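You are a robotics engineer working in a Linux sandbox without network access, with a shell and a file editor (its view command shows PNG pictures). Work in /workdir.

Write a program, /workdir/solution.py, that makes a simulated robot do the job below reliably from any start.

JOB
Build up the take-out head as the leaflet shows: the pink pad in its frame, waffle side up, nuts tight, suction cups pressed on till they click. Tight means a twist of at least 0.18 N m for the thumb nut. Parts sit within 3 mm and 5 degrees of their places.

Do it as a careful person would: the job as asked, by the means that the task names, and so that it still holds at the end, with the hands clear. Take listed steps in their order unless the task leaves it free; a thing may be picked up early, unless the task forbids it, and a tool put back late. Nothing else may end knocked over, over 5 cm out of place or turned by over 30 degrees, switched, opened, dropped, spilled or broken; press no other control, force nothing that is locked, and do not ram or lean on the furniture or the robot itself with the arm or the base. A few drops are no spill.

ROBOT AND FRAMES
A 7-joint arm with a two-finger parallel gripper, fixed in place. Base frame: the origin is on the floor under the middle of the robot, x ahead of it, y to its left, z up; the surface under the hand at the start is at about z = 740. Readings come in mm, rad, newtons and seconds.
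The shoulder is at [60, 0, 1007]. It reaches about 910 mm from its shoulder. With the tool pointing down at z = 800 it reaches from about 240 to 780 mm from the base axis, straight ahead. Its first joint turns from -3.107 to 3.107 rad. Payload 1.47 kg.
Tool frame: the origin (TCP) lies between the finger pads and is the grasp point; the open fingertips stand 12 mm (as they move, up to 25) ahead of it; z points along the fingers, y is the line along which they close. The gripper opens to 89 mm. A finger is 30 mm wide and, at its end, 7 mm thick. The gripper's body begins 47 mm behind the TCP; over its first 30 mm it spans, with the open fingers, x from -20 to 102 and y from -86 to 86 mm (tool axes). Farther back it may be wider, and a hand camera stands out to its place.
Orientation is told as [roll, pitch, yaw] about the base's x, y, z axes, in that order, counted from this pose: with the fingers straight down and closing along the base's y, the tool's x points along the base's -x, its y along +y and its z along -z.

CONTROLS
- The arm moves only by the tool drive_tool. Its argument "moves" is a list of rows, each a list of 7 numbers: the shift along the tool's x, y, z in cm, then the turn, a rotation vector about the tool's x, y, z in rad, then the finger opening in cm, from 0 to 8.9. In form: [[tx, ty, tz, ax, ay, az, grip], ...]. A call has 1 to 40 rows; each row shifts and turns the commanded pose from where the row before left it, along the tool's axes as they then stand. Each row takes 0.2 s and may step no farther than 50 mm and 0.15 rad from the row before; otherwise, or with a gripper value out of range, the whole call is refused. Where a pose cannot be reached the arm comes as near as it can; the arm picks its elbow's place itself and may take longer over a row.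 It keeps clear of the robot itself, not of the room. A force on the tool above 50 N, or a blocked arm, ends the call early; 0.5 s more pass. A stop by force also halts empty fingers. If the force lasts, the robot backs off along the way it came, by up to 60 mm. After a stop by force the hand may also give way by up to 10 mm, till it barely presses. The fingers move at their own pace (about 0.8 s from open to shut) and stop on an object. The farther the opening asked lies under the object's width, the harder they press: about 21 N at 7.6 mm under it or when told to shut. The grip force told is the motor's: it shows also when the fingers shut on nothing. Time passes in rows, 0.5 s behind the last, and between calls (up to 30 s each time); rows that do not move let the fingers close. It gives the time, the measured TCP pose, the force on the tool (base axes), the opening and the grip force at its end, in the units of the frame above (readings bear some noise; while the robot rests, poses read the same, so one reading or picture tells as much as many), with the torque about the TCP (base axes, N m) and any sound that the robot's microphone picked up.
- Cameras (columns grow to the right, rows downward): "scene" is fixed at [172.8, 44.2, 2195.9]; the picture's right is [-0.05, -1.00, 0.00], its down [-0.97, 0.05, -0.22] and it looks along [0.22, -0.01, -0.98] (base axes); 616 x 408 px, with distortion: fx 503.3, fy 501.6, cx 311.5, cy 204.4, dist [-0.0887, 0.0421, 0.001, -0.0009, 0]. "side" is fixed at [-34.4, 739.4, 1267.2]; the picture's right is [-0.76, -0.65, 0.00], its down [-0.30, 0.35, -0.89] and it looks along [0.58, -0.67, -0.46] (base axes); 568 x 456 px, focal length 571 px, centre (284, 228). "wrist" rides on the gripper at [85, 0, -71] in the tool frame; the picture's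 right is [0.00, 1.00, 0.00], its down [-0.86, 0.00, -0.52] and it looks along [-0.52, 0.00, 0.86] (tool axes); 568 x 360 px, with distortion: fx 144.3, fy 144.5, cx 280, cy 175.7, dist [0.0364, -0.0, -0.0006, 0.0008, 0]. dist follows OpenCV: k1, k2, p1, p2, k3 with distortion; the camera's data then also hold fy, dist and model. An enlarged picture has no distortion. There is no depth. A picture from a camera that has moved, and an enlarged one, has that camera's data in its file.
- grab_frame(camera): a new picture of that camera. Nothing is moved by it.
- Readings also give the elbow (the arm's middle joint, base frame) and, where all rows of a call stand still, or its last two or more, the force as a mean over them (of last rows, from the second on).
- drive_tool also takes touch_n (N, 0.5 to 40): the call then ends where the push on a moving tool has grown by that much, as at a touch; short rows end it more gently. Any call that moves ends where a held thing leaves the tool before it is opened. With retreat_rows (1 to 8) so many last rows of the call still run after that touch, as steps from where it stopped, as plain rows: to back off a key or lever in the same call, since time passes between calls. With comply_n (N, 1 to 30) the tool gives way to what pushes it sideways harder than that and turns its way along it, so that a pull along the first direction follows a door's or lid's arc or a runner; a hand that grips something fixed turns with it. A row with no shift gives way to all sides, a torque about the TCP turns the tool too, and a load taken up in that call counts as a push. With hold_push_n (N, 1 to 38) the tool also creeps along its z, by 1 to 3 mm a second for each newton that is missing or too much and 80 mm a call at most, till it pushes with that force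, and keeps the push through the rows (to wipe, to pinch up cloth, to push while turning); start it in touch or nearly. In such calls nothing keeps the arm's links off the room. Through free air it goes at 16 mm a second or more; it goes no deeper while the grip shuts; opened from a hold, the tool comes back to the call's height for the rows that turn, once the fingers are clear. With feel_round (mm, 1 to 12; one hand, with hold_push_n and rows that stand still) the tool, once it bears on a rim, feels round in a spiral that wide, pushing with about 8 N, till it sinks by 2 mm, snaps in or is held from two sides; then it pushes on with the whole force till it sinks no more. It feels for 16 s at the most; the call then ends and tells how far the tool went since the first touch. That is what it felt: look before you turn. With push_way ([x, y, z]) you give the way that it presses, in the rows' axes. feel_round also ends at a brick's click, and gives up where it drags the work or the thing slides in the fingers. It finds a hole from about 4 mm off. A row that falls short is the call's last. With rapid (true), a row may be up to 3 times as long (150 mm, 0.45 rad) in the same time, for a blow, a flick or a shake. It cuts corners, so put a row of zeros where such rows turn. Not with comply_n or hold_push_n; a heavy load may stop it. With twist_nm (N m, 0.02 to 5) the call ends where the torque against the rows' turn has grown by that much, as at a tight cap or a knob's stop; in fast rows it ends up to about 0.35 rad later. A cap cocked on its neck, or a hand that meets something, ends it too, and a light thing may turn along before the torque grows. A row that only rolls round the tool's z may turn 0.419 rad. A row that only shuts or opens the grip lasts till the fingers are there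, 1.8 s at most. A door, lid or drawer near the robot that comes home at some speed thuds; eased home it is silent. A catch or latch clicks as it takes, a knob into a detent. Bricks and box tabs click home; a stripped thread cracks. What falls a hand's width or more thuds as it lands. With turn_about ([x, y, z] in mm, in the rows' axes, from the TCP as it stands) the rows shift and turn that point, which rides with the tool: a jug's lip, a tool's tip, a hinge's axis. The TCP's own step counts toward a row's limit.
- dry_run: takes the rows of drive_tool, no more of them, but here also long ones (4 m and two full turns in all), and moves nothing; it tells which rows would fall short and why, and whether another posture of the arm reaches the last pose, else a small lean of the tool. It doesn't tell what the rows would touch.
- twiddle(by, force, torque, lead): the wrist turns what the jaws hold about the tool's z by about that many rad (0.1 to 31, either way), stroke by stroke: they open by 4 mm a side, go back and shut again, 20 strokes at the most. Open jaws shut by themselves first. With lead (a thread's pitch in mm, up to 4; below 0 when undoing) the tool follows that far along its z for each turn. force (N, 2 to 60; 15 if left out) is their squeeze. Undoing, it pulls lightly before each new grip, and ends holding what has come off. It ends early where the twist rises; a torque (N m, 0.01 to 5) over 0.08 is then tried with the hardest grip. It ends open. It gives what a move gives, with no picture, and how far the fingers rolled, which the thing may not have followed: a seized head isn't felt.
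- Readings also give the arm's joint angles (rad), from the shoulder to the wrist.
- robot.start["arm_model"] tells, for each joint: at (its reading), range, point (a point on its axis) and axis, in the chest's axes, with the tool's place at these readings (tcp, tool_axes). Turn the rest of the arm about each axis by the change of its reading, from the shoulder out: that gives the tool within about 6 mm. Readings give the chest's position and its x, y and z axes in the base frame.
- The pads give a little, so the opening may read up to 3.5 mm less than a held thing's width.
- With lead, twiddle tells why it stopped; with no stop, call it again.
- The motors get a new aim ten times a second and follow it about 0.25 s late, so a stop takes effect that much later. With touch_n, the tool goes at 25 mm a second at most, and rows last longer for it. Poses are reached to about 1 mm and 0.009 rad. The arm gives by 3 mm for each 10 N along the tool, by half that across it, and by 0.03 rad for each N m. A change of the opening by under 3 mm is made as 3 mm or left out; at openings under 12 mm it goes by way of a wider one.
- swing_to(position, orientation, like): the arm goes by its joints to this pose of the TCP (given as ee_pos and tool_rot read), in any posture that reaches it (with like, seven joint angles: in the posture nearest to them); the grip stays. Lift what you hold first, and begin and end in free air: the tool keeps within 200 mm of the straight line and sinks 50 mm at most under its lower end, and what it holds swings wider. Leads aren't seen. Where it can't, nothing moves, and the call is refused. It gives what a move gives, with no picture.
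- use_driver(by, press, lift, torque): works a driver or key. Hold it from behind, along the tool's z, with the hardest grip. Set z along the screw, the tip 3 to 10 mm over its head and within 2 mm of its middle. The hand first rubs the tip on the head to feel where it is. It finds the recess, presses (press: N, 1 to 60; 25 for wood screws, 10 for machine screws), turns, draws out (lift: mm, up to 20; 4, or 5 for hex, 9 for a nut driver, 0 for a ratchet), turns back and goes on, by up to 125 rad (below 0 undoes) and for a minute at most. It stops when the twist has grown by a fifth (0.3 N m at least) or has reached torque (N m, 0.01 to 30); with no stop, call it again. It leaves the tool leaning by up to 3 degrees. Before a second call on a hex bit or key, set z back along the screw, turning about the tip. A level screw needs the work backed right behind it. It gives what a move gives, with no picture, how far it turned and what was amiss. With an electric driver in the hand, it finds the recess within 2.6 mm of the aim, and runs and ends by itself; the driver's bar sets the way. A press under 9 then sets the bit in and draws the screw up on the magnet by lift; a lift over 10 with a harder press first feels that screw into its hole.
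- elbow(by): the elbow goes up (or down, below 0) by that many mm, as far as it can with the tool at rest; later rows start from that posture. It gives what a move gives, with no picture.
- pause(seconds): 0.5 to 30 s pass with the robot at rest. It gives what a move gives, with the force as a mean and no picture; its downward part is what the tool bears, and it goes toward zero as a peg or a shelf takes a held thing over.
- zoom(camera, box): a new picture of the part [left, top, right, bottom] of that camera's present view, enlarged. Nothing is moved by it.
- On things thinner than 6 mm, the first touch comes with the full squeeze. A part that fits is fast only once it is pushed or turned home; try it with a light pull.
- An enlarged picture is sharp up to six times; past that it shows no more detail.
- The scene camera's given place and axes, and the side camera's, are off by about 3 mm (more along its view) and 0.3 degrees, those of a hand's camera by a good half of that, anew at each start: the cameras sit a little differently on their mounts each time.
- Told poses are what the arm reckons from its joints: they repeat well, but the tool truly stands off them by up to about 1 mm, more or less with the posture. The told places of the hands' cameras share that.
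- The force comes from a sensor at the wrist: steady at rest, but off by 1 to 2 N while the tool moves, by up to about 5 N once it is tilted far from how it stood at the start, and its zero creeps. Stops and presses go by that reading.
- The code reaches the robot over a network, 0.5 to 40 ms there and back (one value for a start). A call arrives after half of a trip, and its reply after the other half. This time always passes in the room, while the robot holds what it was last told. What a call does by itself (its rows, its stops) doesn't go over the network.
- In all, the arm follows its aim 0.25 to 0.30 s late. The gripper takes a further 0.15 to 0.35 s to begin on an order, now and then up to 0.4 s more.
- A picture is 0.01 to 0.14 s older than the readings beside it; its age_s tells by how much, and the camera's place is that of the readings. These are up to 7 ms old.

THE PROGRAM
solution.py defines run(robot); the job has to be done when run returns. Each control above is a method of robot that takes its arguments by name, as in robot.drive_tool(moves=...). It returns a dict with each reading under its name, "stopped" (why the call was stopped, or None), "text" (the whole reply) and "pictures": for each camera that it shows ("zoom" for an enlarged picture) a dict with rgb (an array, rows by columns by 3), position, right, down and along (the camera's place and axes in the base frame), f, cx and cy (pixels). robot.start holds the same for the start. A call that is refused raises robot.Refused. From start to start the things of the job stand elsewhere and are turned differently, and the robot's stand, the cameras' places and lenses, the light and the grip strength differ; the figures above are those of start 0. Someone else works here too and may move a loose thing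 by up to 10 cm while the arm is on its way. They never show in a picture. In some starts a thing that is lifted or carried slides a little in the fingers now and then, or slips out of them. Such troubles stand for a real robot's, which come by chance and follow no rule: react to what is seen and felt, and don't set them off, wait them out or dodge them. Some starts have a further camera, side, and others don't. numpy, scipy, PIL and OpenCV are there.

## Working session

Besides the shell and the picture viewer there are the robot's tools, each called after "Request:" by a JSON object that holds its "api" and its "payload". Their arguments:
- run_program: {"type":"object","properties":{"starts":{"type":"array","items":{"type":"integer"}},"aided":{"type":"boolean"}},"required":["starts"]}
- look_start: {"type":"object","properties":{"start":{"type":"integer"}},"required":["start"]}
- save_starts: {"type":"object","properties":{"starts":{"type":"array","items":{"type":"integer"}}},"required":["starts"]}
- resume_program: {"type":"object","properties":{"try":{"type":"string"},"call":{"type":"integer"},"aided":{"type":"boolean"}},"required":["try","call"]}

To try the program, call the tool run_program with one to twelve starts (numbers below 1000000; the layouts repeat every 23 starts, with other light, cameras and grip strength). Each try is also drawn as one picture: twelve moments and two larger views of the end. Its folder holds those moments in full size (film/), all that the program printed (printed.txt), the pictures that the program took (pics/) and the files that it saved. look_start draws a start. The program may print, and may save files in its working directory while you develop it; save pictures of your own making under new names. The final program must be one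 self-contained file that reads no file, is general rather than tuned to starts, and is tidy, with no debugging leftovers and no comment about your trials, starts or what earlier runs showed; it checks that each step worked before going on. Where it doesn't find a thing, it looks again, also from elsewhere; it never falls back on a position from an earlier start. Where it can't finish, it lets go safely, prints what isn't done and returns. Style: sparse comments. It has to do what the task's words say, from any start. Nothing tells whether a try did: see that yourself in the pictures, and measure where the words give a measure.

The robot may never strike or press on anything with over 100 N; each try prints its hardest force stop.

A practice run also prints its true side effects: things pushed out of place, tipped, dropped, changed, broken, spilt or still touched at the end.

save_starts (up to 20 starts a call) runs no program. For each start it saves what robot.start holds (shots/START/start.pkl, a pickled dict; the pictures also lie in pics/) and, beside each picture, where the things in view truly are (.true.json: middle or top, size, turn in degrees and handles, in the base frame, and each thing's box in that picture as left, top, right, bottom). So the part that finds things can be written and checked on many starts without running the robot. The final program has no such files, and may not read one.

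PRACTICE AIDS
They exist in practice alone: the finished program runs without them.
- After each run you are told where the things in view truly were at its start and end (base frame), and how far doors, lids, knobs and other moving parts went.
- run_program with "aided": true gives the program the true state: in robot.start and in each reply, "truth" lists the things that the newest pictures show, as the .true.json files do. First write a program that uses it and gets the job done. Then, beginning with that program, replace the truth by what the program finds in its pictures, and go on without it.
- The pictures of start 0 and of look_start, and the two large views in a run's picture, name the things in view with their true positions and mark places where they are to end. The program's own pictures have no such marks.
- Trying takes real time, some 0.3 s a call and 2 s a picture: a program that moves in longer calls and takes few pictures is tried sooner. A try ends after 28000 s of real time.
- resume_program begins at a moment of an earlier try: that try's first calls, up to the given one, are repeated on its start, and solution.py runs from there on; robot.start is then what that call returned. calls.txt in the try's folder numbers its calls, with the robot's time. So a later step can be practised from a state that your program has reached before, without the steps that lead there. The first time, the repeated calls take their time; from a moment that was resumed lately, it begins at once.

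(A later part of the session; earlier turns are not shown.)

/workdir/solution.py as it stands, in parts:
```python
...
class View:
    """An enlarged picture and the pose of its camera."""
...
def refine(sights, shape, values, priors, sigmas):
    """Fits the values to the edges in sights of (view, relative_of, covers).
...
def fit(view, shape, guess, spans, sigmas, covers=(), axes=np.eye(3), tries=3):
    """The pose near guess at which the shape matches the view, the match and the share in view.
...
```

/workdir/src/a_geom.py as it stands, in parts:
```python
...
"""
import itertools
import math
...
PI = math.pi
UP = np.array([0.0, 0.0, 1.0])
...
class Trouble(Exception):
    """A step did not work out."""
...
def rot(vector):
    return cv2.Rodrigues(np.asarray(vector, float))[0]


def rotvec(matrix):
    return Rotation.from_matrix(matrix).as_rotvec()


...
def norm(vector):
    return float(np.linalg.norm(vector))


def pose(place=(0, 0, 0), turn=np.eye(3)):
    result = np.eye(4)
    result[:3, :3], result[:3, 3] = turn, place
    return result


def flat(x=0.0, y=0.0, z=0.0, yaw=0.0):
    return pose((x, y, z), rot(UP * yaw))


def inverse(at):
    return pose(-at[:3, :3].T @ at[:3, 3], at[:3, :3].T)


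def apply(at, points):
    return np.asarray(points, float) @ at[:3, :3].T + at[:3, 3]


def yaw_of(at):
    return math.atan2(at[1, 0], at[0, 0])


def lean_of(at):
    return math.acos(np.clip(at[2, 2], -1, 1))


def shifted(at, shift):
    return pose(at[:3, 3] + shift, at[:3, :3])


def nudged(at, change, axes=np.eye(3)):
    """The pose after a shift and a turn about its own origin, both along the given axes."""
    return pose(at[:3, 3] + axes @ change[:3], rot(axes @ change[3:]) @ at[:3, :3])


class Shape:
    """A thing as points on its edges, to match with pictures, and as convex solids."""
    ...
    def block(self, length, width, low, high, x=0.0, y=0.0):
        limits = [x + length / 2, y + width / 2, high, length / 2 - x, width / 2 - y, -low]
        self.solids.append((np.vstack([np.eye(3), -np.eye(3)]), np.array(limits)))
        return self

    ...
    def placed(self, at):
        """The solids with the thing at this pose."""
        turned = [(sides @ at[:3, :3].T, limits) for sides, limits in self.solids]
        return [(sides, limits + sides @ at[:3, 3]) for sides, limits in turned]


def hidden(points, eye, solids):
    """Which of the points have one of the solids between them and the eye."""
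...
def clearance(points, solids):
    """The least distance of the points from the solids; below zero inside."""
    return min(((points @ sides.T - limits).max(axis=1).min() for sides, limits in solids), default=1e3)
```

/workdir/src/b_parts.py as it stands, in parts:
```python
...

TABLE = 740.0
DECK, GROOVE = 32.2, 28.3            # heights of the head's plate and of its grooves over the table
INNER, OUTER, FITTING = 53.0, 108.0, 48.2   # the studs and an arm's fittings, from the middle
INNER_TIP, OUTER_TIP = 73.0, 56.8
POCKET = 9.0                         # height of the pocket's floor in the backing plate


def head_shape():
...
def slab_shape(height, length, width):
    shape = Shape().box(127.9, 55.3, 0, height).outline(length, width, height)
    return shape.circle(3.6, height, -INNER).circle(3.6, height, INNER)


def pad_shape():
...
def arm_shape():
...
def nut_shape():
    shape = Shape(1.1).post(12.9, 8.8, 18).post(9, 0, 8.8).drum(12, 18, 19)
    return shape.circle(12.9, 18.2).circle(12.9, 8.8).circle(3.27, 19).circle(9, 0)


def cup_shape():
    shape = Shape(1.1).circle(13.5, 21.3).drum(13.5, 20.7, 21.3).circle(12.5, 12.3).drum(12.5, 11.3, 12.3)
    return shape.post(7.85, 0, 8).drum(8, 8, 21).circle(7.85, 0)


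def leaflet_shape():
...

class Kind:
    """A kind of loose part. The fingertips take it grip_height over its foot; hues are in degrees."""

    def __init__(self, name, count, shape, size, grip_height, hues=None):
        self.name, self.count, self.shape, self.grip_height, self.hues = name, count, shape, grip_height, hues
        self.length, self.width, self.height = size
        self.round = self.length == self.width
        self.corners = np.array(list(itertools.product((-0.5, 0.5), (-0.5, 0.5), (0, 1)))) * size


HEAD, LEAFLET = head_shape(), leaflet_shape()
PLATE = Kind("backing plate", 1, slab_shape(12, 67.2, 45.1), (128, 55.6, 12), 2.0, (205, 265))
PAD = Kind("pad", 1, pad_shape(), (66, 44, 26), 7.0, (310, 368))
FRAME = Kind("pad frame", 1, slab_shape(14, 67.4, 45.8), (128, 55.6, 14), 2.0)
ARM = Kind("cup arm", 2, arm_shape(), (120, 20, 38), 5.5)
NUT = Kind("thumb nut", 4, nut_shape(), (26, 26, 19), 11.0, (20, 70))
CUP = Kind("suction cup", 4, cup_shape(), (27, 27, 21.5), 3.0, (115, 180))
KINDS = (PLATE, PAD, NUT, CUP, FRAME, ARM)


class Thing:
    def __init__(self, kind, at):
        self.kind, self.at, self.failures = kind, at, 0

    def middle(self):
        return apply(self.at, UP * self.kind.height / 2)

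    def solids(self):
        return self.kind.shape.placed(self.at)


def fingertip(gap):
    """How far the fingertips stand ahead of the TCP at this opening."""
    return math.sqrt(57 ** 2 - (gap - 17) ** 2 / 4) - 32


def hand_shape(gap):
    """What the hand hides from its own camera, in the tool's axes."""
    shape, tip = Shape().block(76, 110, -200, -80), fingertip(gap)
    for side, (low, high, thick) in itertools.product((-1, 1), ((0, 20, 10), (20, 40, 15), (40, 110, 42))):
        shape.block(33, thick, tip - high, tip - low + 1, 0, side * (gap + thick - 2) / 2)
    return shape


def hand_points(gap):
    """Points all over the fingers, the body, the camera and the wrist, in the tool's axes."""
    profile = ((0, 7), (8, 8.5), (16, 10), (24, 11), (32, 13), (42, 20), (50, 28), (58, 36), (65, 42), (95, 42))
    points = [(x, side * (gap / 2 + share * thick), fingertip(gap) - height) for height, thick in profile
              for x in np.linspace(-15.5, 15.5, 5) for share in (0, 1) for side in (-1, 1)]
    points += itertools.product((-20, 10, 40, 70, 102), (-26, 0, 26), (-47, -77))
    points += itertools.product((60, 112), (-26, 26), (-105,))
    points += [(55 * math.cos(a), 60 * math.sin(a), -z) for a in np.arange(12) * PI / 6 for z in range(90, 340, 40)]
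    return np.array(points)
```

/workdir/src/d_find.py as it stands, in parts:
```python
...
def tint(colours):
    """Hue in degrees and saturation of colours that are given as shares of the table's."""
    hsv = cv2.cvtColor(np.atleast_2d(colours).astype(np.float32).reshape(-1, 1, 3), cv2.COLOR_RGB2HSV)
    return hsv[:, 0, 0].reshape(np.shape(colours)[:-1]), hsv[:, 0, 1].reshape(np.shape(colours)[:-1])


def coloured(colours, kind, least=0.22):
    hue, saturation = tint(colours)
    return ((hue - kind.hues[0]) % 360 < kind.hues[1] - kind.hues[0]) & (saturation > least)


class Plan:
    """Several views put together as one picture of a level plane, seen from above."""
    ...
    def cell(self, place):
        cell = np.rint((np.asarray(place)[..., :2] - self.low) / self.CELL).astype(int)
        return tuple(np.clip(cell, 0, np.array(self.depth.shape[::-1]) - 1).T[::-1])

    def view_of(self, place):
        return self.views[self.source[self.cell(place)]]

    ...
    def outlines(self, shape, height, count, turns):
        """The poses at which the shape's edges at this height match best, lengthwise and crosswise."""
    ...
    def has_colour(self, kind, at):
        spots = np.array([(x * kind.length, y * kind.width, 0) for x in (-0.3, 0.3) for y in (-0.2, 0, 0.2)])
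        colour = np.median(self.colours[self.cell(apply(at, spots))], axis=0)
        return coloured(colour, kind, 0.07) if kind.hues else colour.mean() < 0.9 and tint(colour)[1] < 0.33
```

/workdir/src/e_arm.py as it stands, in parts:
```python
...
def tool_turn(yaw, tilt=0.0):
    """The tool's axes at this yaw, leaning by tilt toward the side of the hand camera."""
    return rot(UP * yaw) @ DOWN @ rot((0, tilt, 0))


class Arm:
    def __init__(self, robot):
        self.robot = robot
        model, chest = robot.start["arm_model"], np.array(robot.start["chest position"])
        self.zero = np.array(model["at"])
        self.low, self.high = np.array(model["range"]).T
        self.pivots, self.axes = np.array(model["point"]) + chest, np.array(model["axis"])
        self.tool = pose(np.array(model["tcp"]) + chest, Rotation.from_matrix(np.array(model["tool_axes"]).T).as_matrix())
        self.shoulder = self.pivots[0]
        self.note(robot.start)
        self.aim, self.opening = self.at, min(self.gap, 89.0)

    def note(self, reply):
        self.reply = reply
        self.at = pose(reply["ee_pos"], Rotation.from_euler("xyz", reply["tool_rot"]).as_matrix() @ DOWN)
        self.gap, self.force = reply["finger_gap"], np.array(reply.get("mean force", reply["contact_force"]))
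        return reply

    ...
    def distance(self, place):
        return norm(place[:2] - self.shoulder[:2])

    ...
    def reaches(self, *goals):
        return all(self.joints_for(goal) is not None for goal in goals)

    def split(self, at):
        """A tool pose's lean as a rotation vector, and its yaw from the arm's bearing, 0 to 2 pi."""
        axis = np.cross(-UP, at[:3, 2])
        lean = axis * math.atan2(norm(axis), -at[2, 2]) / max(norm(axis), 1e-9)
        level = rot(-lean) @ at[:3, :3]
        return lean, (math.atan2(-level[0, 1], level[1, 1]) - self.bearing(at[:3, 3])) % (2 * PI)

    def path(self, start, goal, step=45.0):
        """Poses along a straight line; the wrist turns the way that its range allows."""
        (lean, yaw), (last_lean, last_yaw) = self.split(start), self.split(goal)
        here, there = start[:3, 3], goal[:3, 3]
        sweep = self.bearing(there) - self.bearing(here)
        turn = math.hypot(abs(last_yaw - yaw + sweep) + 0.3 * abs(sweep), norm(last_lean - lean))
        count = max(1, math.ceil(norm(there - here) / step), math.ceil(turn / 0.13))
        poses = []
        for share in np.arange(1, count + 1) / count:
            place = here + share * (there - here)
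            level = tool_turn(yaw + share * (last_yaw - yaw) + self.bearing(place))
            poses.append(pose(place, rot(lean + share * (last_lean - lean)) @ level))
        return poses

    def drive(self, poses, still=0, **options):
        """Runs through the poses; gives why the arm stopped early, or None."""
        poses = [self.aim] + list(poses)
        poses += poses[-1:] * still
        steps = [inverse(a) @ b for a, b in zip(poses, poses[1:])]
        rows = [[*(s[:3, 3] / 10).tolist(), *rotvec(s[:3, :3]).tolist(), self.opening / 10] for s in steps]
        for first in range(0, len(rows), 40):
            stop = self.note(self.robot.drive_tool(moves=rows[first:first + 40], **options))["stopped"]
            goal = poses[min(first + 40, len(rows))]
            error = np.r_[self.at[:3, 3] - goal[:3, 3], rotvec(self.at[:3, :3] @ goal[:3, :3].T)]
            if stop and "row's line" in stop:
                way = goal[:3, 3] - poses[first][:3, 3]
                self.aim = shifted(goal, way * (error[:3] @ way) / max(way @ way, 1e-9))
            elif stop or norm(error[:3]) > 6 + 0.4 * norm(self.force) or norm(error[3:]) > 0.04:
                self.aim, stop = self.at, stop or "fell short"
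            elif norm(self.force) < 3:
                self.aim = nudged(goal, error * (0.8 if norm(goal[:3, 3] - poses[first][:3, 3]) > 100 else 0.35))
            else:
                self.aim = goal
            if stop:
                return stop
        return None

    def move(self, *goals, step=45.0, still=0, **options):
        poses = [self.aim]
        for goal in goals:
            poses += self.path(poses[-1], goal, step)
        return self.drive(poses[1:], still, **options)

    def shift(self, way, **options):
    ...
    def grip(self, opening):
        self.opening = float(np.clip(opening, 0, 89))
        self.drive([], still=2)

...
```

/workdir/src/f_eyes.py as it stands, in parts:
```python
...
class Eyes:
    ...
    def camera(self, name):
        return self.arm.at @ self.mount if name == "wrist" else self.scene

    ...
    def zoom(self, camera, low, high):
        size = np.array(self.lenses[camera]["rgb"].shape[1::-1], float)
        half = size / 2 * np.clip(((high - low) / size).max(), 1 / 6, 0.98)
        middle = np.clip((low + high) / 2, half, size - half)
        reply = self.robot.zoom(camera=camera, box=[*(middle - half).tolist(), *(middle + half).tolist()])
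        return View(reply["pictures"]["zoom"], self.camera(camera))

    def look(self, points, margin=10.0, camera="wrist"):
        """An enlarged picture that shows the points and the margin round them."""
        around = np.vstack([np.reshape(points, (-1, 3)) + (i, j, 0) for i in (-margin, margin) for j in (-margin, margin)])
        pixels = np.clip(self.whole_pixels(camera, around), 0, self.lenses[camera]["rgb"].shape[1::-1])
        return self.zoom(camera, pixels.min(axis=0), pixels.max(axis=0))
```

```bash
cd /workdir
python - <<'E'
import re
s=open('src/d_find.py').read()
s=s.replace("""        return coloured(colour, kind, 0.07) if kind.hues else colour.mean() < 0.9 and tint(colour)[1] < 0.33
""","""        if kind.hues:
            return coloured(colour, kind, 0.1) or colour.min() > 1.1
        return colour.mean() < 0.9 and tint(colour)[1] < 0.33
""")
open('src/d_find.py','w').write(s)

s=open('src/b_parts.py').read()
i=s.index("class Kind:"); j=s.index("class Thing:")
s=s[:i]+'''class Kind:
    """A kind of loose part. Hues are in degrees; grip is the height at which the fingers touch it
    and how far their tips reach past that."""

    def __init__(self, name, count, shape, size, grip, hues=None):
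        self.name, self.count, self.shape, self.grip, self.hues = name, count, shape, grip, hues
        self.length, self.width, self.height = size
        self.round = self.length == self.width
        self.turns = np.arange(24) * PI / 12 if self.round else (0, PI)
        self.corners = np.array(list(itertools.product((-0.5, 0.5), (-0.5, 0.5), (0, 1)))) * size


HEAD, LEAFLET = head_shape(), leaflet_shape()
PLATE = Kind("backing plate", 1, slab_shape(12, 67.2, 45.1), (128, 55.6, 12), (7.5, 5), (205, 265))
PAD = Kind("pad", 1, pad_shape(), (66, 44, 26), (15, 8), (310, 368))
FRAME = Kind("pad frame", 1, slab_shape(14, 67.4, 45.8), (128, 55.6, 14), (8.5, 6))
ARM = Kind("cup arm", 2, arm_shape(), (120, 20, 38), (10, 4))
NUT = Kind("thumb nut", 4, nut_shape(), (26, 26, 19), (15, 3.5), (20, 70))
CUP = Kind("suction cup", 4, cup_shape(), (27, 27, 21.5), (16, 12), (115, 180))
KINDS = (PLATE, PAD, NUT, CUP, FRAME, ARM)


'''+s[j:]
s=s.replace("POCKET = 9.0                         # height of the pocket's floor in the backing plate",
"""POCKET = 9.0                         # height of the pocket's floor in the backing plate
SHOULDER, NIPPLE = 30.0, 38.0        # where a cup sits on an arm's fitting, and the fitting's tip
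PITCH = 1.0""")
s=s.replace("def hand_points(gap):","@functools.lru_cache(64)\ndef hand_points(gap):")
open('src/b_parts.py','w').write(s)
s=open('src/a_geom.py').read()
s=s.replace("import itertools","import functools\nimport itertools")
s=s.replace('''def lean_of(at):''','''def levelled(at):
    return flat(*at[:3, 3], yaw_of(at))


def heading(angle):
    return np.array([math.cos(angle), math.sin(angle), 0.0])


def lean_of(at):''')
s=s.replace("TABLE = 740.0","TABLE = 740.0")
open('src/a_geom.py','w').write(s)

s=open('src/e_arm.py').read()
s=s.replace("""        self.note(robot.start)
""","""        self.sounds = []
        self.note(robot.start)
""")
s=s.replace("""        self.reply = reply
""","""        self.sounds.append(str(reply.get("heard", "")))
""")
s=s.replace('''        """A tool pose's lean as a rotation vector, and its yaw from the arm's bearing, 0 to 2 pi."""
        axis = np.cross(-UP, at[:3, 2])
        lean = axis * math.atan2(norm(axis), -at[2, 2]) / max(norm(axis), 1e-9)
        level = rot(-lean) @ at[:3, :3]
        return lean, (''','''        """A tool pose's lean as a rotation vector in its own axes, and its yaw from the arm's bearing."""
        axis = np.cross(-UP, at[:3, 2])
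        lean = axis * math.atan2(norm(axis), -at[2, 2]) / max(norm(axis), 1e-9)
        level = rot(-lean) @ at[:3, :3]
        return lean @ level, (''')
s=s.replace("poses.append(pose(place, rot(lean + share * (last_lean - lean)) @ level))","poses.append(pose(place, level @ rot(lean + share * (last_lean - lean))))")
s=s.replace("rows = [[*(s[:3, 3] / 10).tolist(), *rotvec(s[:3, :3]).tolist(), self.opening / 10] for s in steps]","rows = [np.r_[s[:3, 3] / 10, rotvec(s[:3, :3]), self.opening / 10].round(7).tolist() for s in steps]")
s=s.replace('''    def move(self, *goals, step=45.0, still=0, **options):
        poses = [self.aim]
        for goal in goals:
            poses += self.path(poses[-1], goal, step)
        return self.drive(poses[1:], still, **options)
''','''    def route(self, goals, step=45.0):
        poses = [self.aim]
        for goal in goals:
            poses += self.path(poses[-1], goal, step)
        return poses[1:]

    def move(self, *goals, step=45.0, still=0, **options):
        return self.drive(self.route(goals, step), still, **options)
''')
open('src/e_arm.py','w').write(s)

s=open('src/f_eyes.py').read()
s=s.replace('''        return View(reply["pictures"]["zoom"], self.camera(camera))''','''        covers = hand_shape(self.arm.gap).placed(self.arm.at) if camera == "wrist" else ()
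        return View(reply["pictures"]["zoom"], self.camera(camera), covers)''')
s+='''
    def calibrate(self, views, head):
        """Fits the hand camera's place on the hand, and the head's pose, to views of the head."""
        def head_at(values):
            return nudged(head, np.r_[values[:3], 0, 0, values[3]])

        def sight(view):
            tool = view.at @ inverse(self.mount)
            return view, lambda values: inverse(tool @ nudged(self.mount, values[4:])) @ head_at(values), ()

        sights, values, sigmas = [sight(view) for view in views], np.zeros(10), (3, 3, 0.3, 0.01, *[1.5] * 3, *[0.004] * 3)
        for _ in range(2):
            values, match, _ = refine(sights, HEAD, values, np.zeros(10), sigmas)
        if match < 0.6:
            raise Trouble("the head doesn't match its pictures")
        self.mount = nudged(self.mount, values[4:])
        return head_at(values)
'''
open('src/f_eyes.py','w').write(s)
E
cat > src/g_bench.py <<'E'


# ---------------------------------------------------------------- what stands where, and how to get at it

SPARE = 9.0        # the fingers open this much wider than a part
HOVER = 48.0       # the hand stands this far back to look
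TILTS = (0, 0.17, -0.17, 0.35, -0.35, 0.52, 0.7, 0.85)


def hold_of(kind, tilt=0.0, offset=0.0):
    """The tool's pose in the axes of a part that it holds."""
    turn, dip = tool_turn(0, tilt), abs(math.sin(tilt))
    tip = (offset, 0, kind.grip[0]) + turn[:, 2] * (kind.grip[1] + 6 * dip)
    back = max(0, 2 + 15.5 * dip - tip[2]) / math.cos(tilt)
    return pose(tip - turn[:, 2] * (fingertip(kind.width) + back), turn)


def holds_of(kind):
    """The ways to hold a part, the plainest first."""
    offsets = (0, 6, 10) if kind.round or kind is PAD else (0, 15, 30, 42)
    ways = {(tilt, side * offset) for tilt in TILTS[:-1] for offset in offsets for side in (-1, 1)}
    ways = sorted(ways, key=lambda way: (abs(way[0] - 0.01) + 0.3 * (way[1] / offsets[-1]) ** 2, way))
    return [hold_of(kind, *way) for way in ways]


def poke(place, yaw, tilt):
    """The tool's pose with the lowest corner, or the middle, of the shut fingertips at this place."""
    turn = tool_turn(yaw, tilt)
    return pose(place - turn @ (-15 * np.sign(tilt), 0, fingertip(0)), turn)


def backed(tool, distance=HOVER):
    """The pose from which the hand comes in to this one."""
    return shifted(tool, (UP - tool[:3, 2]) * distance / 2)


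class Bench:
    def __init__(self, arm):
        self.arm, self.head, self.leaflet = arm, None, None
        self.loose, self.built = [], []

    def standing(self):
        """The solids of the leaflet, the head and what is built on it."""
        solids = [solid for thing in self.built for solid in thing.solids()]
        for shape, at in ((HEAD, self.head), (LEAFLET, self.leaflet)):
            solids += [] if at is None else shape.placed(at)
        return solids

    def solids(self, but=None):
        return self.standing() + [solid for thing in self.loose if thing is not but for solid in thing.solids()]

    def update(self, plan):
        """Takes over the loose things that a plan shows, and keeps those that lie outside it."""
        old, standing, self.loose = self.loose, self.standing(), []
        for kind in KINDS:
            wanted = kind.count - sum(thing.kind is kind for thing in self.built)
            found = [(match, thing) for match, thing in plan.things(kind, standing) if match > 0.5] if wanted else []
            found += [(0.6 if plan.depth[plan.cell(thing.middle())] < 15 else 0.3, thing) for thing in old if thing.kind is kind]
            for match, thing in sorted(found, key=lambda pair: -pair[0]):
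                core = apply(thing.at, np.linspace(-0.3, 0.3, 7)[:, None] * (kind.length, 0, 0) + 6 * UP)
                if wanted and match > 0.4 and clearance(core, self.solids()) > 2:
                    self.loose.append(thing)
                    wanted -= 1

    def room(self, tool, gap, solids):
        """How far the hand stays from everything on its way in to this pose; below 0 where it can't go."""
        points = hand_points(round(gap))
        if apply(tool, points)[:, 2].min() < TABLE + 1 or not self.arm.reaches(tool, backed(tool), shifted(tool, 40 * UP)):
            return -1
        ways = [backed(tool, back) for back in (0, 7, 15, 30, HOVER)] + [shifted(backed(tool), 40 * UP)]
        return clearance(np.vstack([apply(way, points) for way in ways]), solids)

    def best(self, tools, gap, but=None, watch=None):
        """The tool pose with most room, a free view of the watched points and least turning; or None."""
        solids, now, best, lowest = self.solids(but), self.arm.split(self.arm.aim)[1], None, np.inf

        def turning(tool):
            yaw = self.arm.split(tool)[1]
            return 0.6 * abs(yaw - now) + 3 * max(0, abs(yaw - PI) - 1.9)

        for tool in sorted(tools, key=turning):
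            room = self.room(tool, gap, solids) if turning(tool) < lowest else -1
            if room > 1.2:
                cost = turning(tool) + max(0, 9 - room)
                if watch is not None:
                    cost += 12 * hidden(watch, apply(backed(tool), (85, 0, -71)), solids).mean()
                if cost < lowest:
                    best, lowest = tool, cost
        return best

    def grasp(self, thing, at, hold, turns=None):
        """The best tool pose for this hold on the thing when it stands at this pose."""
        kind = thing.kind
        tools = [levelled(at) @ flat(yaw=turn) @ hold for turn in (kind.turns if turns is None else turns)]
        return self.best(tools, kind.width + SPARE, thing, apply(at, kind.corners * (0.7, 0.7, 0.8) + 3 * UP))

    def slides(self, thing, tool, gap, lengths):
        """The level shifts along which the hand can draw the thing, each with the room that it then has."""
        solids, points = self.solids(thing), apply(thing.at, thing.kind.shape.points[::3])
        both = np.vstack([points, apply(tool, hand_points(round(gap)))])
        start = clearance(both, solids)
        for angle in np.arange(16) * PI / 8:
            for length in range(6, max(lengths) + 1, 6):
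                shift = heading(angle) * length
                if clearance(both + shift, solids) < min(start - 0.3 + 0.03 * length, 6):
                    break
                if length in lengths and self.arm.reaches(shifted(tool, shift), shifted(tool, shift + 40 * UP)):
                    yield shift, self.headroom(thing, shift)

    def headroom(self, thing, shift=(0, 0, 0)):
        """How far the thing stays from the others when it is lifted."""
        points = apply(thing.at, thing.kind.shape.points[::2]) + shift
        return clearance(np.vstack([points + UP * up for up in (0, 8, 16, 24)]), self.solids(thing))

    def handles(self, thing):
        """Tool poses for dragging a long part: in a slab's recess, or on a fitting of an arm."""
        for tilt in (tilt for tilt in TILTS if tilt >= 0):
            tools = []
            for yaw in self.arm.bearing(thing.middle()) + PI + np.arange(-8, 9) * 0.3:
                if thing.kind is ARM:
                    turn, height = tool_turn(yaw, tilt), 17 + 11 * math.tan(min(tilt, 0.7))
                    tools += [pose(apply(thing.at, (x, 0, height)) - turn[:, 2] * fingertip(14), turn)
                              for x in (-FITTING, FITTING)]
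                else:
                    floor, lead = POCKET if thing.kind is PLATE else 2, heading(yaw) * max(0, 15 - 19 * tilt) * (tilt > 0)
                    tools += [poke(apply(thing.at, (x, 0, floor)) + lead, yaw, tilt) for x in ((0, -12, 12) if tilt > 0.6 else (0,))]
            yield tools

    def free_spot(self, thing, near):
        """A place in easy reach, away from everything else."""
        solids, places = self.solids(thing), [np.array([x, y, TABLE]) for x in range(340, 581, 30) for y in range(-240, 421, 30)]
        wanted = thing.kind.length / 2 + 70

        def cost(place):
            room = clearance(place + np.outer((5, 25), UP), solids)
            return 8 * max(0, wanted - room) + 8 * max(0, self.arm.distance(place) - 600) + norm(place[:2] - near[:2])

        return min(places, key=cost)
E
cat > src/h_hand.py <<'E'


# ---------------------------------------------------------------- looking for, taking and putting things

TRAVEL = 885.0


class Hand:
    def __init__(self, robot):
        self.arm = Arm(robot)
        self.eyes, self.bench = Eyes(robot, self.arm), Bench(self.arm)
        self.thing, self.held, self.seen, self.zero = None, None, None, np.zeros(3)

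    def go(self, *goals, **options):
        self.expect(self.arm.move(*goals, **options))

    def expect(self, stop=None):
        """Raises Trouble if the held thing is gone or the arm was stopped."""
        if self.thing and (self.arm.gap < self.thing.kind.width / 2 or stop and self.let_slip()):
            thing, self.thing = self.thing, None
            thing.at = flat(*self.arm.at[:2, 3], TABLE)
            self.bench.loose.append(thing)
            raise Trouble(f"the {thing.kind.name} slipped out of the fingers")
        if stop:
            raise Trouble(f"the arm was stopped: {stop}")

    def let_slip(self):
        self.arm.drive([], still=5)
        return self.arm.gap < self.thing.kind.width / 2

    def drawn_in(self, tool, radius):
        place = tool[:3, 3]
        return shifted(tool, -heading(self.arm.bearing(place)) * max(0, self.arm.distance(place) - radius))

    def over(self, tool):
        """The pose at travel height over this one, drawn in as far as the reach asks."""
        high = shifted(tool, UP * max(0, TRAVEL - tool[2, 3]))
        options = (self.drawn_in(high, self.arm.distance(high[:3, 3]) - inward) for inward in range(0, 80, 5))
        return next((option for option in options if self.arm.reaches(option)), high)

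    def travel(self, goal):
        first, last = self.over(self.arm.aim), self.over(goal)
        leaflet = [] if self.bench.leaflet is None else LEAFLET.placed(self.bench.leaflet)
        points = hand_points(round(max(self.arm.gap, self.arm.opening)))
        for radius in (1e4, 600, 480):
            goals = [first, self.drawn_in(first, radius), self.drawn_in(last, radius), last]
            goals = [goal for goal, before in zip(goals, [self.arm.aim] + goals) if not np.allclose(goal, before)]
            if all(self.arm.reaches(tool) and clearance(apply(tool, points), leaflet) > 12
                   for tool in self.arm.route(goals)[1::2]):
                break
        self.go(*goals, goal, step=32 if self.thing else 45, still=2)
        self.zero = self.arm.force

    def park(self, side=-1):
        place = self.arm.shoulder + 330 * heading(0.95 * side)
        self.travel(pose((*place[:2], 1020), tool_turn(0.95 * side + PI)))

    # looking

    def scene_views(self):
        self.park()
        return [self.eyes.look([(x + i, y + j, TABLE) for i in (-115, 115) for j in (-210, 210)], 45, "scene")
                for x in (355, 585, 815) for y in (-340, 80, 500)]

    def overlook(self, place, half=130.0, distance=170.0):
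        """A view of the hand camera of the table round this place, or None."""
        place = np.array([*place[:2], TABLE])
        for tilt in (0, 0.3, 0.6, 0.85):
            turns = [tool_turn(yaw, tilt) for yaw in np.arange(12) * PI / 6]
            tools = [pose(place - turn @ (40, 0, distance + 60 * tilt), turn) for turn in turns]
            tool = self.bench.best(tools, 30, watch=place + np.array([(0, 0, 5)]))
            if tool is not None:
                self.arm.opening = 30
                self.travel(tool)
                return self.eyes.look(place, half)
        return None

    def sweep(self):
        """Views of the hand camera all over the table."""
        for radius, count, way in ((400, 5, 1), (600, 7, -1), (780, 7, 1)):
            for bearing in np.linspace(-0.85, 0.95, count)[::way]:
                place = self.arm.shoulder + radius * heading(bearing)
                view = self.overlook(place, 150, 210)
                if view:
                    yield place, view

    def take_in(self, views, low=(200, -600), high=(1000, 760)):
        self.bench.update(Plan(views, low, high, 14, self.bench.standing()))

    def search(self, kind, near):
        """Looks for things of this kind: near a place, with the scene camera, and all over the table."""
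        def found():
            return sum(thing.kind is kind for thing in self.bench.loose + self.bench.built) >= kind.count

        view = None if near is None else self.overlook(near)
        if view:
            self.take_in([view], near[:2] - 170, near[:2] + 170)
        if not found():
            self.take_in(self.scene_views())
        if not any(thing.kind is kind for thing in self.bench.loose):
            for place, view in self.sweep():
                self.take_in([view], place[:2] - 190, place[:2] + 190)
                if found():
                    break

    def examine(self, thing, at, spans, sigmas, margin=12.0):
        """The thing's pose near this one, as the hand camera sees it now, and how well it matches."""
        view = self.eyes.look(apply(at, thing.kind.corners), margin)
        scale = np.r_[np.ones(5), not thing.kind.round]
        at, match, share = fit(view, thing.kind.shape, at, spans * scale, sigmas * scale, self.bench.solids(thing))
        return at, match * min(1, 3 * share)

    def sight(self, thing, tool, opening):
        """Goes to look at a loose thing; tells whether it stands where it was thought to."""
        self.arm.opening = opening
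        self.travel(backed(tool))
        at, match = self.examine(thing, thing.at, (9, 9, 0, 0, 0, 0.1), (8, 8, 0.3, 0, 0, 0.1), 18)
        if match < 0.55:
            self.bench.loose.remove(thing)
            self.search(thing.kind, thing.middle())
            raise Trouble(f"the {thing.kind.name} wasn't where it had been")
        moved, thing.at = np.abs(apply(at, thing.kind.corners) - apply(thing.at, thing.kind.corners)).max(), at
        return moved < 6

    def in_hand(self, guess):
        """Where the held thing seems to be in the tool's axes, if it hasn't slid along the fingers."""
        kind, at = self.thing.kind, self.arm.at @ guess
        view = self.eyes.look(apply(at, kind.corners))
        at, match, _ = fit(view, kind.shape, at, (6, 0.8, 0, 0, 0, 0), (4, 0.6, 0, 0, 0, 0), axes=self.arm.at[:3, :3])
        return inverse(self.arm.at) @ at, match

    def has_slid(self):
        (before, first_match), (now, match) = self.seen, self.in_hand(self.seen[0])
        return norm(now[:3, 3] - before[:3, 3]) > 0.7 or match < 0.65 * first_match

    # taking

    def approach(self, thing, choose, opening):
        """Looks at the thing from the pose that choose gives and goes down to it; gives that pose, or None."""
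        for _ in range(3):
            tool = choose()
            if tool is None:
                return None
            if self.sight(thing, tool, opening):
                final = choose()
                if final is not None and np.abs(final - tool)[:3, :3].max() < 0.3 and norm((final - tool)[:3, 3]) < 12:
                    self.go(backed(final, 32), step=20)
                    return final
        raise Trouble(f"the {thing.kind.name} doesn't stay put")

    def pick(self, thing, goal=None):
        """Takes and lifts the thing, in a hold that also suits its goal; tells whether there was one."""
        kind, bench = thing.kind, self.bench

        def choose():
            for hold in holds_of(kind):
                tool = bench.grasp(thing, thing.at, hold)
                if tool is not None and (goal is None or bench.grasp(thing, goal, hold) is not None):
                    return tool
            return None

        tool = self.approach(thing, choose, kind.width + SPARE)
        if tool is None:
            return False
        way_out = np.zeros(3)
        if thing.at[2, 3] < TABLE + 5 and bench.headroom(thing) < 2:
            slides = bench.slides(thing, tool, kind.width, (12, 24, 42))
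            way_out = min(slides, key=lambda slide: norm(slide[0]) - 8 * min(slide[1], 6), default=[way_out])[0]
        self.go(tool, step=5, touch_n=5)
        self.arm.grip(0)
        if not kind.width - 8 < self.arm.gap < kind.width + 2.5:
            raise Trouble(f"the fingers missed the {kind.name}")
        held = inverse(self.arm.at) @ thing.at
        twist = math.atan2(-held[1, 0], math.hypot(held[0, 0], held[2, 0])) * np.sign(held[0, 0])
        held = inverse(self.arm.at) @ thing.at @ flat(yaw=0 if kind.round else -twist * np.sign(held[1, 1] * held[0, 0]))
        held[1, 3] = 0
        bench.loose.remove(thing)
        self.thing, self.held = thing, held
        self.seen = self.in_hand(held)
        if way_out.any():
            self.go(shifted(tool, 0.5 * UP), shifted(tool, way_out + 0.5 * UP), step=6)
        self.go(shifted(tool, way_out + 40 * UP), step=15)
        return True

    def drag(self, thing):
        """Draws a long part along the table to where it can be taken."""
        arm, bench, gap = self.arm, self.bench, 24 if thing.kind is ARM else 0

        def choose():
            tools = (bench.best(tools, gap, thing) for tools in bench.handles(thing))
            return next((tool for tool in tools if tool is not None), None)

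        def cost(slide):
            shift, room = slide
            return max(0, arm.distance(thing.middle() + shift) - 660) + 3 * max(0, 35 - room) + 0.15 * norm(shift)

        tool = None if thing.kind.round or thing.kind is PAD else self.approach(thing, choose, gap)
        if tool is None:
            raise Trouble(f"the hand can't get at the {thing.kind.name}")
        slides = list(bench.slides(thing, tool, gap, range(30, 241, 30)))
        if not slides:
            raise Trouble(f"the {thing.kind.name} is hemmed in")
        shift = min(slides, key=cost)[0]
        if thing.kind is PLATE:
            self.go(backed(tool, 6), step=5, touch_n=5)
            self.lower(tool[2, 3] - 1, 2.0)
        else:
            self.go(tool, step=5, touch_n=5)
            arm.grip(0)
        stop = arm.shift(shift * (1 + (thing.kind is not ARM) * 12 / norm(shift)), step=5, touch_n=14)
        thing.at = shifted(thing.at, shift * ((arm.at - tool)[:3, 3] @ shift / (shift @ shift) if stop else 1))
        arm.move(shifted(arm.at, -2 * shift / norm(shift) * (thing.kind is not ARM)))
        arm.grip(gap)
        self.go(backed(arm.aim), step=15)
        bench.loose.remove(thing)
        self.search(thing.kind, thing.middle())

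    def fetch(self, thing):
        """Brings a thing out into the open."""
        if self.pick(thing):
            self.set_down()
        else:
            self.drag(thing)

    # putting

    def lower(self, height, force, least=-2.5):
        """Sinks toward this height of the TCP, giving way sideways, till the hand bears that force.

        Gives how far over the height it stays.
        """
        arm = self.arm
        for _ in range(30):
            load, left = arm.force - self.zero, arm.at[2, 3] - height
            if load[2] > force or left < least + 0.7:
                break
            if load[2] < 1.2 and left > 2:
                arm.shift(UP * (height + least - arm.aim[2, 3]), step=3, touch_n=3.5)
                self.expect(arm.drive([], still=2))
            else:
                self.expect(arm.shift(np.r_[0.25 * load[:2], -1.5], still=2))
        return arm.at[2, 3] - height

    def let_go(self):
        """Eases off, opens the fingers and stands back; gives the thing."""
        thing, arm = self.thing, self.arm
        arm.move(arm.at)
        self.thing, thing.at = None, levelled(arm.at @ self.held)
        self.bench.loose.append(thing)
        arm.grip(thing.kind.width + SPARE)
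        self.go(backed(arm.aim), step=15, still=2)
        return thing

    def set_down(self):
        """Puts the held thing on a free part of the table."""
        thing = self.thing
        spot = flat(*self.bench.free_spot(thing, self.arm.at[:3, 3]))
        tool = self.bench.grasp(thing, spot, self.hold(), np.arange(12) * PI / 6)
        if tool is None:
            raise Trouble(f"there is no room to put the {thing.kind.name} down")
        self.travel(shifted(tool, 35 * UP))
        self.lower(tool[2, 3], 2.5)
        self.let_go().at[2, 3] = TABLE

    def hold(self):
        return inverse(self.held)

    def insert(self, goal, entry, depth, force):
        """Brings the held thing to its goal, which it enters from entry mm over it, till at most depth are left."""
        kind, tool = self.thing.kind, self.bench.grasp(self.thing, goal, self.hold())
        if tool is None:
            raise Trouble(f"the hand can't get at the place of the {kind.name}")
        self.travel(shifted(tool, UP * max(entry + 20, 40)))
        if self.has_slid():
            raise Trouble(f"the {kind.name} slid in the fingers")
        self.go(shifted(tool, UP * (entry + 4)), step=8, touch_n=5)
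        offsets = [(0, 0, 0)] + [radius * heading(k * 2 * PI / n) for radius, n in ((1.3, 5), (2.6, 7)) for k in range(n)]
        for offset in offsets:
            self.go(shifted(tool, offset + UP * (self.arm.at[2, 3] - tool[2, 3])), still=2)
            left = self.lower(tool[2, 3], force)
            if left < depth:
                return
            self.go(shifted(self.arm.at, 4 * UP))
        self.go(shifted(self.arm.aim, UP * (entry + 10 - left)), step=6)
        raise Trouble(f"the {kind.name} doesn't go into its place")
E
cat > src/i_job.py <<'E'


# ---------------------------------------------------------------- the job

class Job(Hand):
    def find_head(self, views):
        """Finds the leaflet and the head in these views; tells whether the head was there."""
        bench, low, high = self.bench, (300, -450), (900, 650)
        plan = Plan(views, low, high, DECK, bench.standing())
        fits = [fit(plan.view_of(at[:3, 3]), HEAD, at, (8, 8, 0, 0, 0, 0.05), (8, 8, 0.3, 0, 0, 0.05))
                for at in plan.outlines(HEAD, DECK, 5, True)]
        fits = [(match, at) for at, match, share in fits if match > 0.58 and share > 0.5]
        bench.head = max(fits, key=lambda pair: pair[0])[1] if fits else None
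        return bool(fits)

    def find_leaflet(self, view):
        guesses = [flat(840, 150, TABLE, turn - PI / 2) for turn in (-0.25, 0, 0.25)]
        fits = [fit(view, LEAFLET, at, (130, 420, 0, 0, 0, 0.15), (100, 100, 0.5, 0, 0, 0.2)) for at in guesses]
        at, match, share = max(fits, key=lambda result: result[1])
        self.bench.leaflet = at if match > 0.55 and share > 0.3 else None
        return self.bench.leaflet is not None

    def survey(self):
        arm, bench, eyes = self.arm, self.bench, self.eyes
        views = self.scene_views()
        if not self.find_leaflet(eyes.look([(x, y, TABLE + z) for x, z in ((650, 0), (1100, 270)) for y in (-400, 700)], 0, "scene")):
            self.travel(pose((480, 150, 1040), tool_turn(PI + 0.3, 0.9)))
            self.find_leaflet(eyes.look([(850, y, TABLE + z) for z in (0, 270) for y in (-400, 700)]))
        if not self.find_head(views) and not any(self.find_head([view]) for _, view in self.sweep()):
            raise Trouble("the head wasn't found")
        rough, shots = bench.head, []
        arm.opening = 60
        corners = apply(rough, [(x, y, z) for x in (-128, 128) for y in (-40, 40) for z in (10, 60)])
        for yaw, height, along in ((0.8, 125, 0), (2.35, 125, 0), (3.9, 125, 0), (5.5, 125, 0), (4.7, 210, 40), (1.6, 210, -40)):
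            place = apply(rough, (along, 0, height))
            tool = self.over(pose(place, tool_turn(arm.bearing(place) + yaw)))
            self.go(tool, still=2) if shots else self.travel(tool)
            shots.append(eyes.look(corners, 5))
            if len(shots) == 1:
                bench.head = fit(shots[0], HEAD, rough, (14, 14, 0, 0, 0, 0.03), (10, 10, 0.3, 0, 0, 0.03))[0]
        bench.head = eyes.calibrate(shots, bench.head)
        error = np.r_[(bench.head - rough)[:2, 3], 0]
        eyes.scene = shifted(eyes.scene, error)
        for view in views:
            view.at = eyes.scene
        if bench.leaflet is not None:
            bench.leaflet = shifted(bench.leaflet, error)
        self.take_in(views)

    def take(self, kind, goal):
        """Takes a thing of this kind in a hold that suits its goal."""
        for _ in range(5):
            if not any(thing.kind is kind for thing in self.bench.loose):
                self.search(kind, None)
            things = [thing for thing in self.bench.loose if thing.kind is kind]
            if not things:
                raise Trouble(f"no {kind.name} was found")
            thing = min(things, key=lambda thing: norm(thing.middle() - goal[:3, 3]) + 500 * thing.failures)
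            thing.failures += 1
            if self.pick(thing, goal):
                thing.failures -= 1
                return
            self.fetch(thing)
        raise Trouble(f"no {kind.name} could be taken")

    def confirm(self, thing, goal, spans=(2, 2, 0, 0, 0, 0.02)):
        """Checks that the thing sits at its goal."""
        guess = goal @ flat(yaw=PI * round(yaw_of(inverse(goal) @ thing.at) / PI))
        at, match = self.examine(thing, guess, spans, (1.5, 1.5, 0.5, 0.02, 0.02, 0.02))
        off = inverse(guess) @ at
        if match < 0.5 or norm(off[:3, 3]) > 2 or norm(rotvec(off[:3, :3])) > 0.04:
            raise Trouble(f"the {thing.kind.name} doesn't sit in its place")
        thing.at = levelled(at)

    def lay(self, kind, goal, entry):
        self.take(kind, goal)
        self.insert(goal, entry, 1.6, 6.0)
        thing = self.let_go()
        self.confirm(thing, goal)
        return thing

    def nut_height(self, nut, seat):
        """How far over its seat the nut stands on the stud."""
        at, match = self.examine(nut, shifted(seat, 7 * UP), (0, 0, 9, 0, 0, 0), (0.3, 0.3, 9, 0, 0, 0))
        if match < 0.5:
            raise Trouble("the nut isn't on its stud")
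        nut.at = at
        return at[2, 3] - seat[2, 3]

    def arc(self, nut, seat):
        """The poses of the longest clockwise stroke round the seated nut."""
        solids, bearing = self.bench.solids(nut), self.arm.bearing(seat[:3, 3])
        for tilt in (0, 0.17, 0.35, 0.52):
            runs, step = [[]], 0.13 if tilt else 0.4
            for yaw in np.arange(PI + 2.2, PI - 2.21, -step):
                tool = flat(*seat[:3, 3], bearing + yaw) @ hold_of(NUT, tilt)
                if self.arm.reaches(tool, shifted(tool, 15 * UP)) and clearance(apply(tool, hand_points(35)), solids) > 1:
                    runs[-1].append(tool)
                else:
                    runs.append([])
            run = max(runs, key=len)
            if len(run) * step > 1.1:
                return run, step
        raise Trouble("the hand can't turn the nut")

    def screw(self, seat, entry):
        arm = self.arm
        self.take(NUT, seat)
        self.insert(seat, entry, entry - 2.5, 3.0)
        nut = self.let_go()
        arc, step = self.arc(nut, seat)
        height = self.nut_height(nut, seat)
        self.travel(shifted(arc[0], (height + 25) * UP))
        self.go(shifted(arc[0], height * UP), step=5, touch_n=5)
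        for stroke in range(math.ceil(2.5 * entry / PITCH * 2 * PI / (step * (len(arc) - 1)))):
            arm.grip(0)
            push = 3.0 if height > 5 else 0.5
            stop = arm.drive([shifted(tool, (height - push) * UP) for tool in arc], twist_nm=0.13)
            arm.grip(NUT.width + SPARE)
            done = int(np.argmax([np.trace(tool[:3, :3].T @ arm.at[:3, :3]) for tool in arc]))
            self.expect(arm.drive([shifted(tool, height * UP) for tool in arc[done::-1]], still=1))
            height = self.nut_height(nut, seat)
            if stop and height < 1:
                break
        else:
            raise Trouble("the nut doesn't run down")
        for twist in (0.26, 0.23, 0.2, 0.2):
            self.go(shifted(arc[0], height * UP))
            arm.grip(0)
            turns = [shifted(seat @ flat(yaw=-0.025 * k) @ inverse(seat) @ arc[0], height * UP) for k in range(36)]
            stop = arm.drive(turns, twist_nm=twist)
            arm.grip(NUT.width + SPARE)
            if stop and "torque" in stop:
                self.go(backed(arm.aim), step=15)
                return nut
        raise Trouble("the nut doesn't get tight")

    def plug(self, seat):
        arm = self.arm
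        self.take(CUP, seat)
        heard = len(arm.sounds)
        self.insert(seat, NIPPLE - SHOULDER, 4.0, 12.0)
        cup = self.let_go()
        self.confirm(cup, seat)
        for force in (16, 24):
            if any("snap" in sound or "click" in sound for sound in arm.sounds[heard:]):
                return cup
            top = seat[:3, 3] + UP * CUP.height
            tools = (self.bench.best([poke(top, yaw, tilt) for yaw in CUP.turns], 0, cup) for tilt in TILTS)
            tool = next(tool for tool in tools if tool is not None)
            arm.opening = 0
            self.travel(shifted(tool, 15 * UP))
            self.lower(tool[2, 3], force, -6)
            self.go(backed(tool), step=15)
        return cup

    def clear_arms_way(self):
        """Moves loose things away from where the arms are to go."""
        ways = [solid for side in (-1, 1) for solid in Shape().block(20, 120, 0, 60, side * OUTER).placed(self.bench.head)]
        for _ in range(8):
            near = [thing for thing in self.bench.loose if clearance(apply(thing.at, thing.kind.shape.points), ways) < 22]
            if near:
                self.fetch(near[0])

    def steps(self):
        bench = self.bench
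        yield "find the head", self.survey
        head = bench.head
        yield "backing plate", lambda: self.lay(PLATE, head @ flat(z=DECK), INNER_TIP - DECK)
        yield "pad", lambda: self.lay(PAD, flat(*bench.built[0].at[:2, 3], head[2, 3] + DECK + POCKET, yaw_of(head)), 5)
        top = DECK + PLATE.height
        yield "pad frame", lambda: self.lay(FRAME, head @ flat(z=top), INNER_TIP - top)
        top += FRAME.height
        for side in (-1, 1):
            yield "nut on the frame", lambda: self.screw(head @ flat(side * INNER, 0, top), INNER_TIP - top)
        yield "room for the arms", self.clear_arms_way
        for side in (-1, 1):
            yield "cup arm", lambda: self.lay(ARM, head @ flat(side * OUTER, 0, GROOVE, PI / 2), OUTER_TIP - GROOVE)
        for side in (-1, 1):
            yield "nut on an arm", lambda: self.screw(head @ flat(side * OUTER, 0, GROOVE + 14), OUTER_TIP - GROOVE - 14)
        for bar, x in itertools.product([thing for thing in bench.built if thing.kind is ARM], (-FITTING, FITTING)):
            yield "suction cup", lambda: self.plug(flat(*apply(bar.at, (x, 0, 0))[:2], head[2, 3] + GROOVE + SHOULDER))

    def recover(self):
        """Gets the hand empty and clear of everything."""
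        arm = self.arm
        if self.thing:
            arm.shift(UP * max(0, TRAVEL - 20 - arm.aim[2, 3]), step=8)
            self.set_down()
        else:
            arm.grip(max(arm.opening, arm.gap + 6))
            arm.move(backed(arm.aim, 30), step=8)

    def work(self, name, step):
        for _ in range(8):
            try:
                if self.troubled:
                    self.recover()
                self.troubled = False
                thing = step()
            except Trouble as trouble:
                print(f"{name}: {trouble}")
                self.troubled = True
            else:
                if thing:
                    self.bench.loose.remove(thing)
                    self.bench.built.append(thing)
                return True
        return False


def run(robot):
    job = Job(robot)
    job.troubled = False
    for name, step in job.steps():
        if not job.work(name, step):
            print(f"Not done: {name}, and the steps after it.")
            job.recover()
            break
    else:
        print("The take-out head is built.")
    job.park()
E
cat > dbg.py <<'E'


import pickle as _pk, time as _tm
_LOG = open('log.txt', 'w', buffering=1)
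_VIEWS = []
def _f(x):
    if isinstance(x, np.ndarray):
        if x.shape == (4, 4): return '[%.1f %.1f %.1f y%.3f l%.3f]' % (*x[:3, 3], yaw_of(x), min(lean_of(x), PI - lean_of(x)))
        return np.round(x, 2).tolist()
    if isinstance(x, (float, np.floating)): return round(float(x), 2)
    if isinstance(x, Thing): return '<%s %s>' % (x.kind.name, _f(x.at))
    if isinstance(x, Kind): return x.name
    if isinstance(x, tuple): return '(' + ' '.join(str(_f(y)) for y in x) + ')'
    if callable(x) or isinstance(x, (list, View, Plan)): return '.'
    return x
def dlog(*a):
    print(*[_f(x) for x in a], file=_LOG)
class Spy:
    def __init__(s, robot):
        s._r = robot; s.start = robot.start; s.Refused = robot.Refused; s.n = 0; s.p = 0
    def __getattr__(s, name):
        f = getattr(s._r, name)
        def call(**k):
            r = f(**k); s.n += 1
            if name in ('zoom', 'grab_frame'):
                dlog('  #%d' % s.n, name, k.get('camera'), 'pic', s.p); s.p += 1
            elif name != 'dry_run':
                opt = ' '.join('%s=%s' % (a, b) for a, b in k.items() if a not in ('moves', 'position', 'orientation', 'like'))
                stop = (r['stopped'] or '')
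                stop = 'TOUCH' if "row's line" in stop else 'TWIST' if 'torque grew' in stop else stop[:150]
                dlog('  #%d' % s.n, name[:2], len(k.get('moves', [])), opt, 't%.0f' % r['time'], *r['ee_pos'], '|', *r['tool_rot'], 'F', *r['contact_force'], 'Mz', r['moment'][2], 'g', r['finger_gap'], r['gripper_force'], 'q3', r['joint angles'][2], stop, ('HEARD ' + str(r['heard'])) if 'heard' in r else '')
            return r
        return call
def _wrap(cls, name, pre=False):
    f = getattr(cls, name)
    def g(self, *a, **k):
        if pre: dlog(name.upper(), *a)
        try: r = f(self, *a, **k)
        except Trouble as e:
            if name in ('take', 'lay', 'screw', 'plug', 'survey', 'recover', 'clear_arms_way'): dlog('TROUBLE in', name, str(e))
            raise
        if not pre: dlog(name.upper(), *[x for x in a[:2] if not isinstance(x, tuple)], '->', r)
        if name == 'calibrate': dlog('MOUNT', self.mount[:3, 3], rotvec(self.mount[:3, :3]) * 100)
        if name == 'take_in': dlog('LOOSE', *['%s(%.0f,%.0f,%.0f)' % (t.kind.name.split()[-1], *t.at[:3, 3]) for t in self.bench.loose])
        return r
    setattr(cls, name, g)
for _n in ('examine', 'in_hand', 'has_slid', 'lower', 'nut_height', 'find_head', 'find_leaflet', 'take_in', 'approach'):
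    if hasattr(Job, _n): _wrap(Job, _n)
for _n in ('take', 'lay', 'screw', 'plug', 'survey', 'recover', 'pick', 'drag', 'fetch', 'set_down', 'insert', 'search', 'clear_arms_way', 'confirm', 'turn_over'):
    if hasattr(Job, _n): _wrap(Job, _n, True)
_wrap(Eyes, 'calibrate')
_zoom = Eyes.zoom
def _z(self, camera, low, high):
    v = _zoom(self, camera, low, high)
    _VIEWS.append(dict(at=v.at, arm=self.arm.at, gap=self.arm.gap, camera=camera)); _pk.dump(_VIEWS, open('views.pkl', 'wb'))
    return v
Eyes.zoom = _z
_run = run
def run(robot):
    _run(Spy(robot))
E
cat > build.sh <<'E'
#!/bin/bash
cd /workdir
if [ "$1" = final ]; then cat src/[a-y]_*.py > solution.py; else cat src/[a-y]_*.py dbg.py $1 > solution.py; fi
python -m py_compile solution.py && wc -l solution.py
E
chmod +x build.sh; ./build.sh; python -m pyflakes solution.py 2>&1 | head
```

```text
1449 solution.py
python3.13: No module named pyflakes
```

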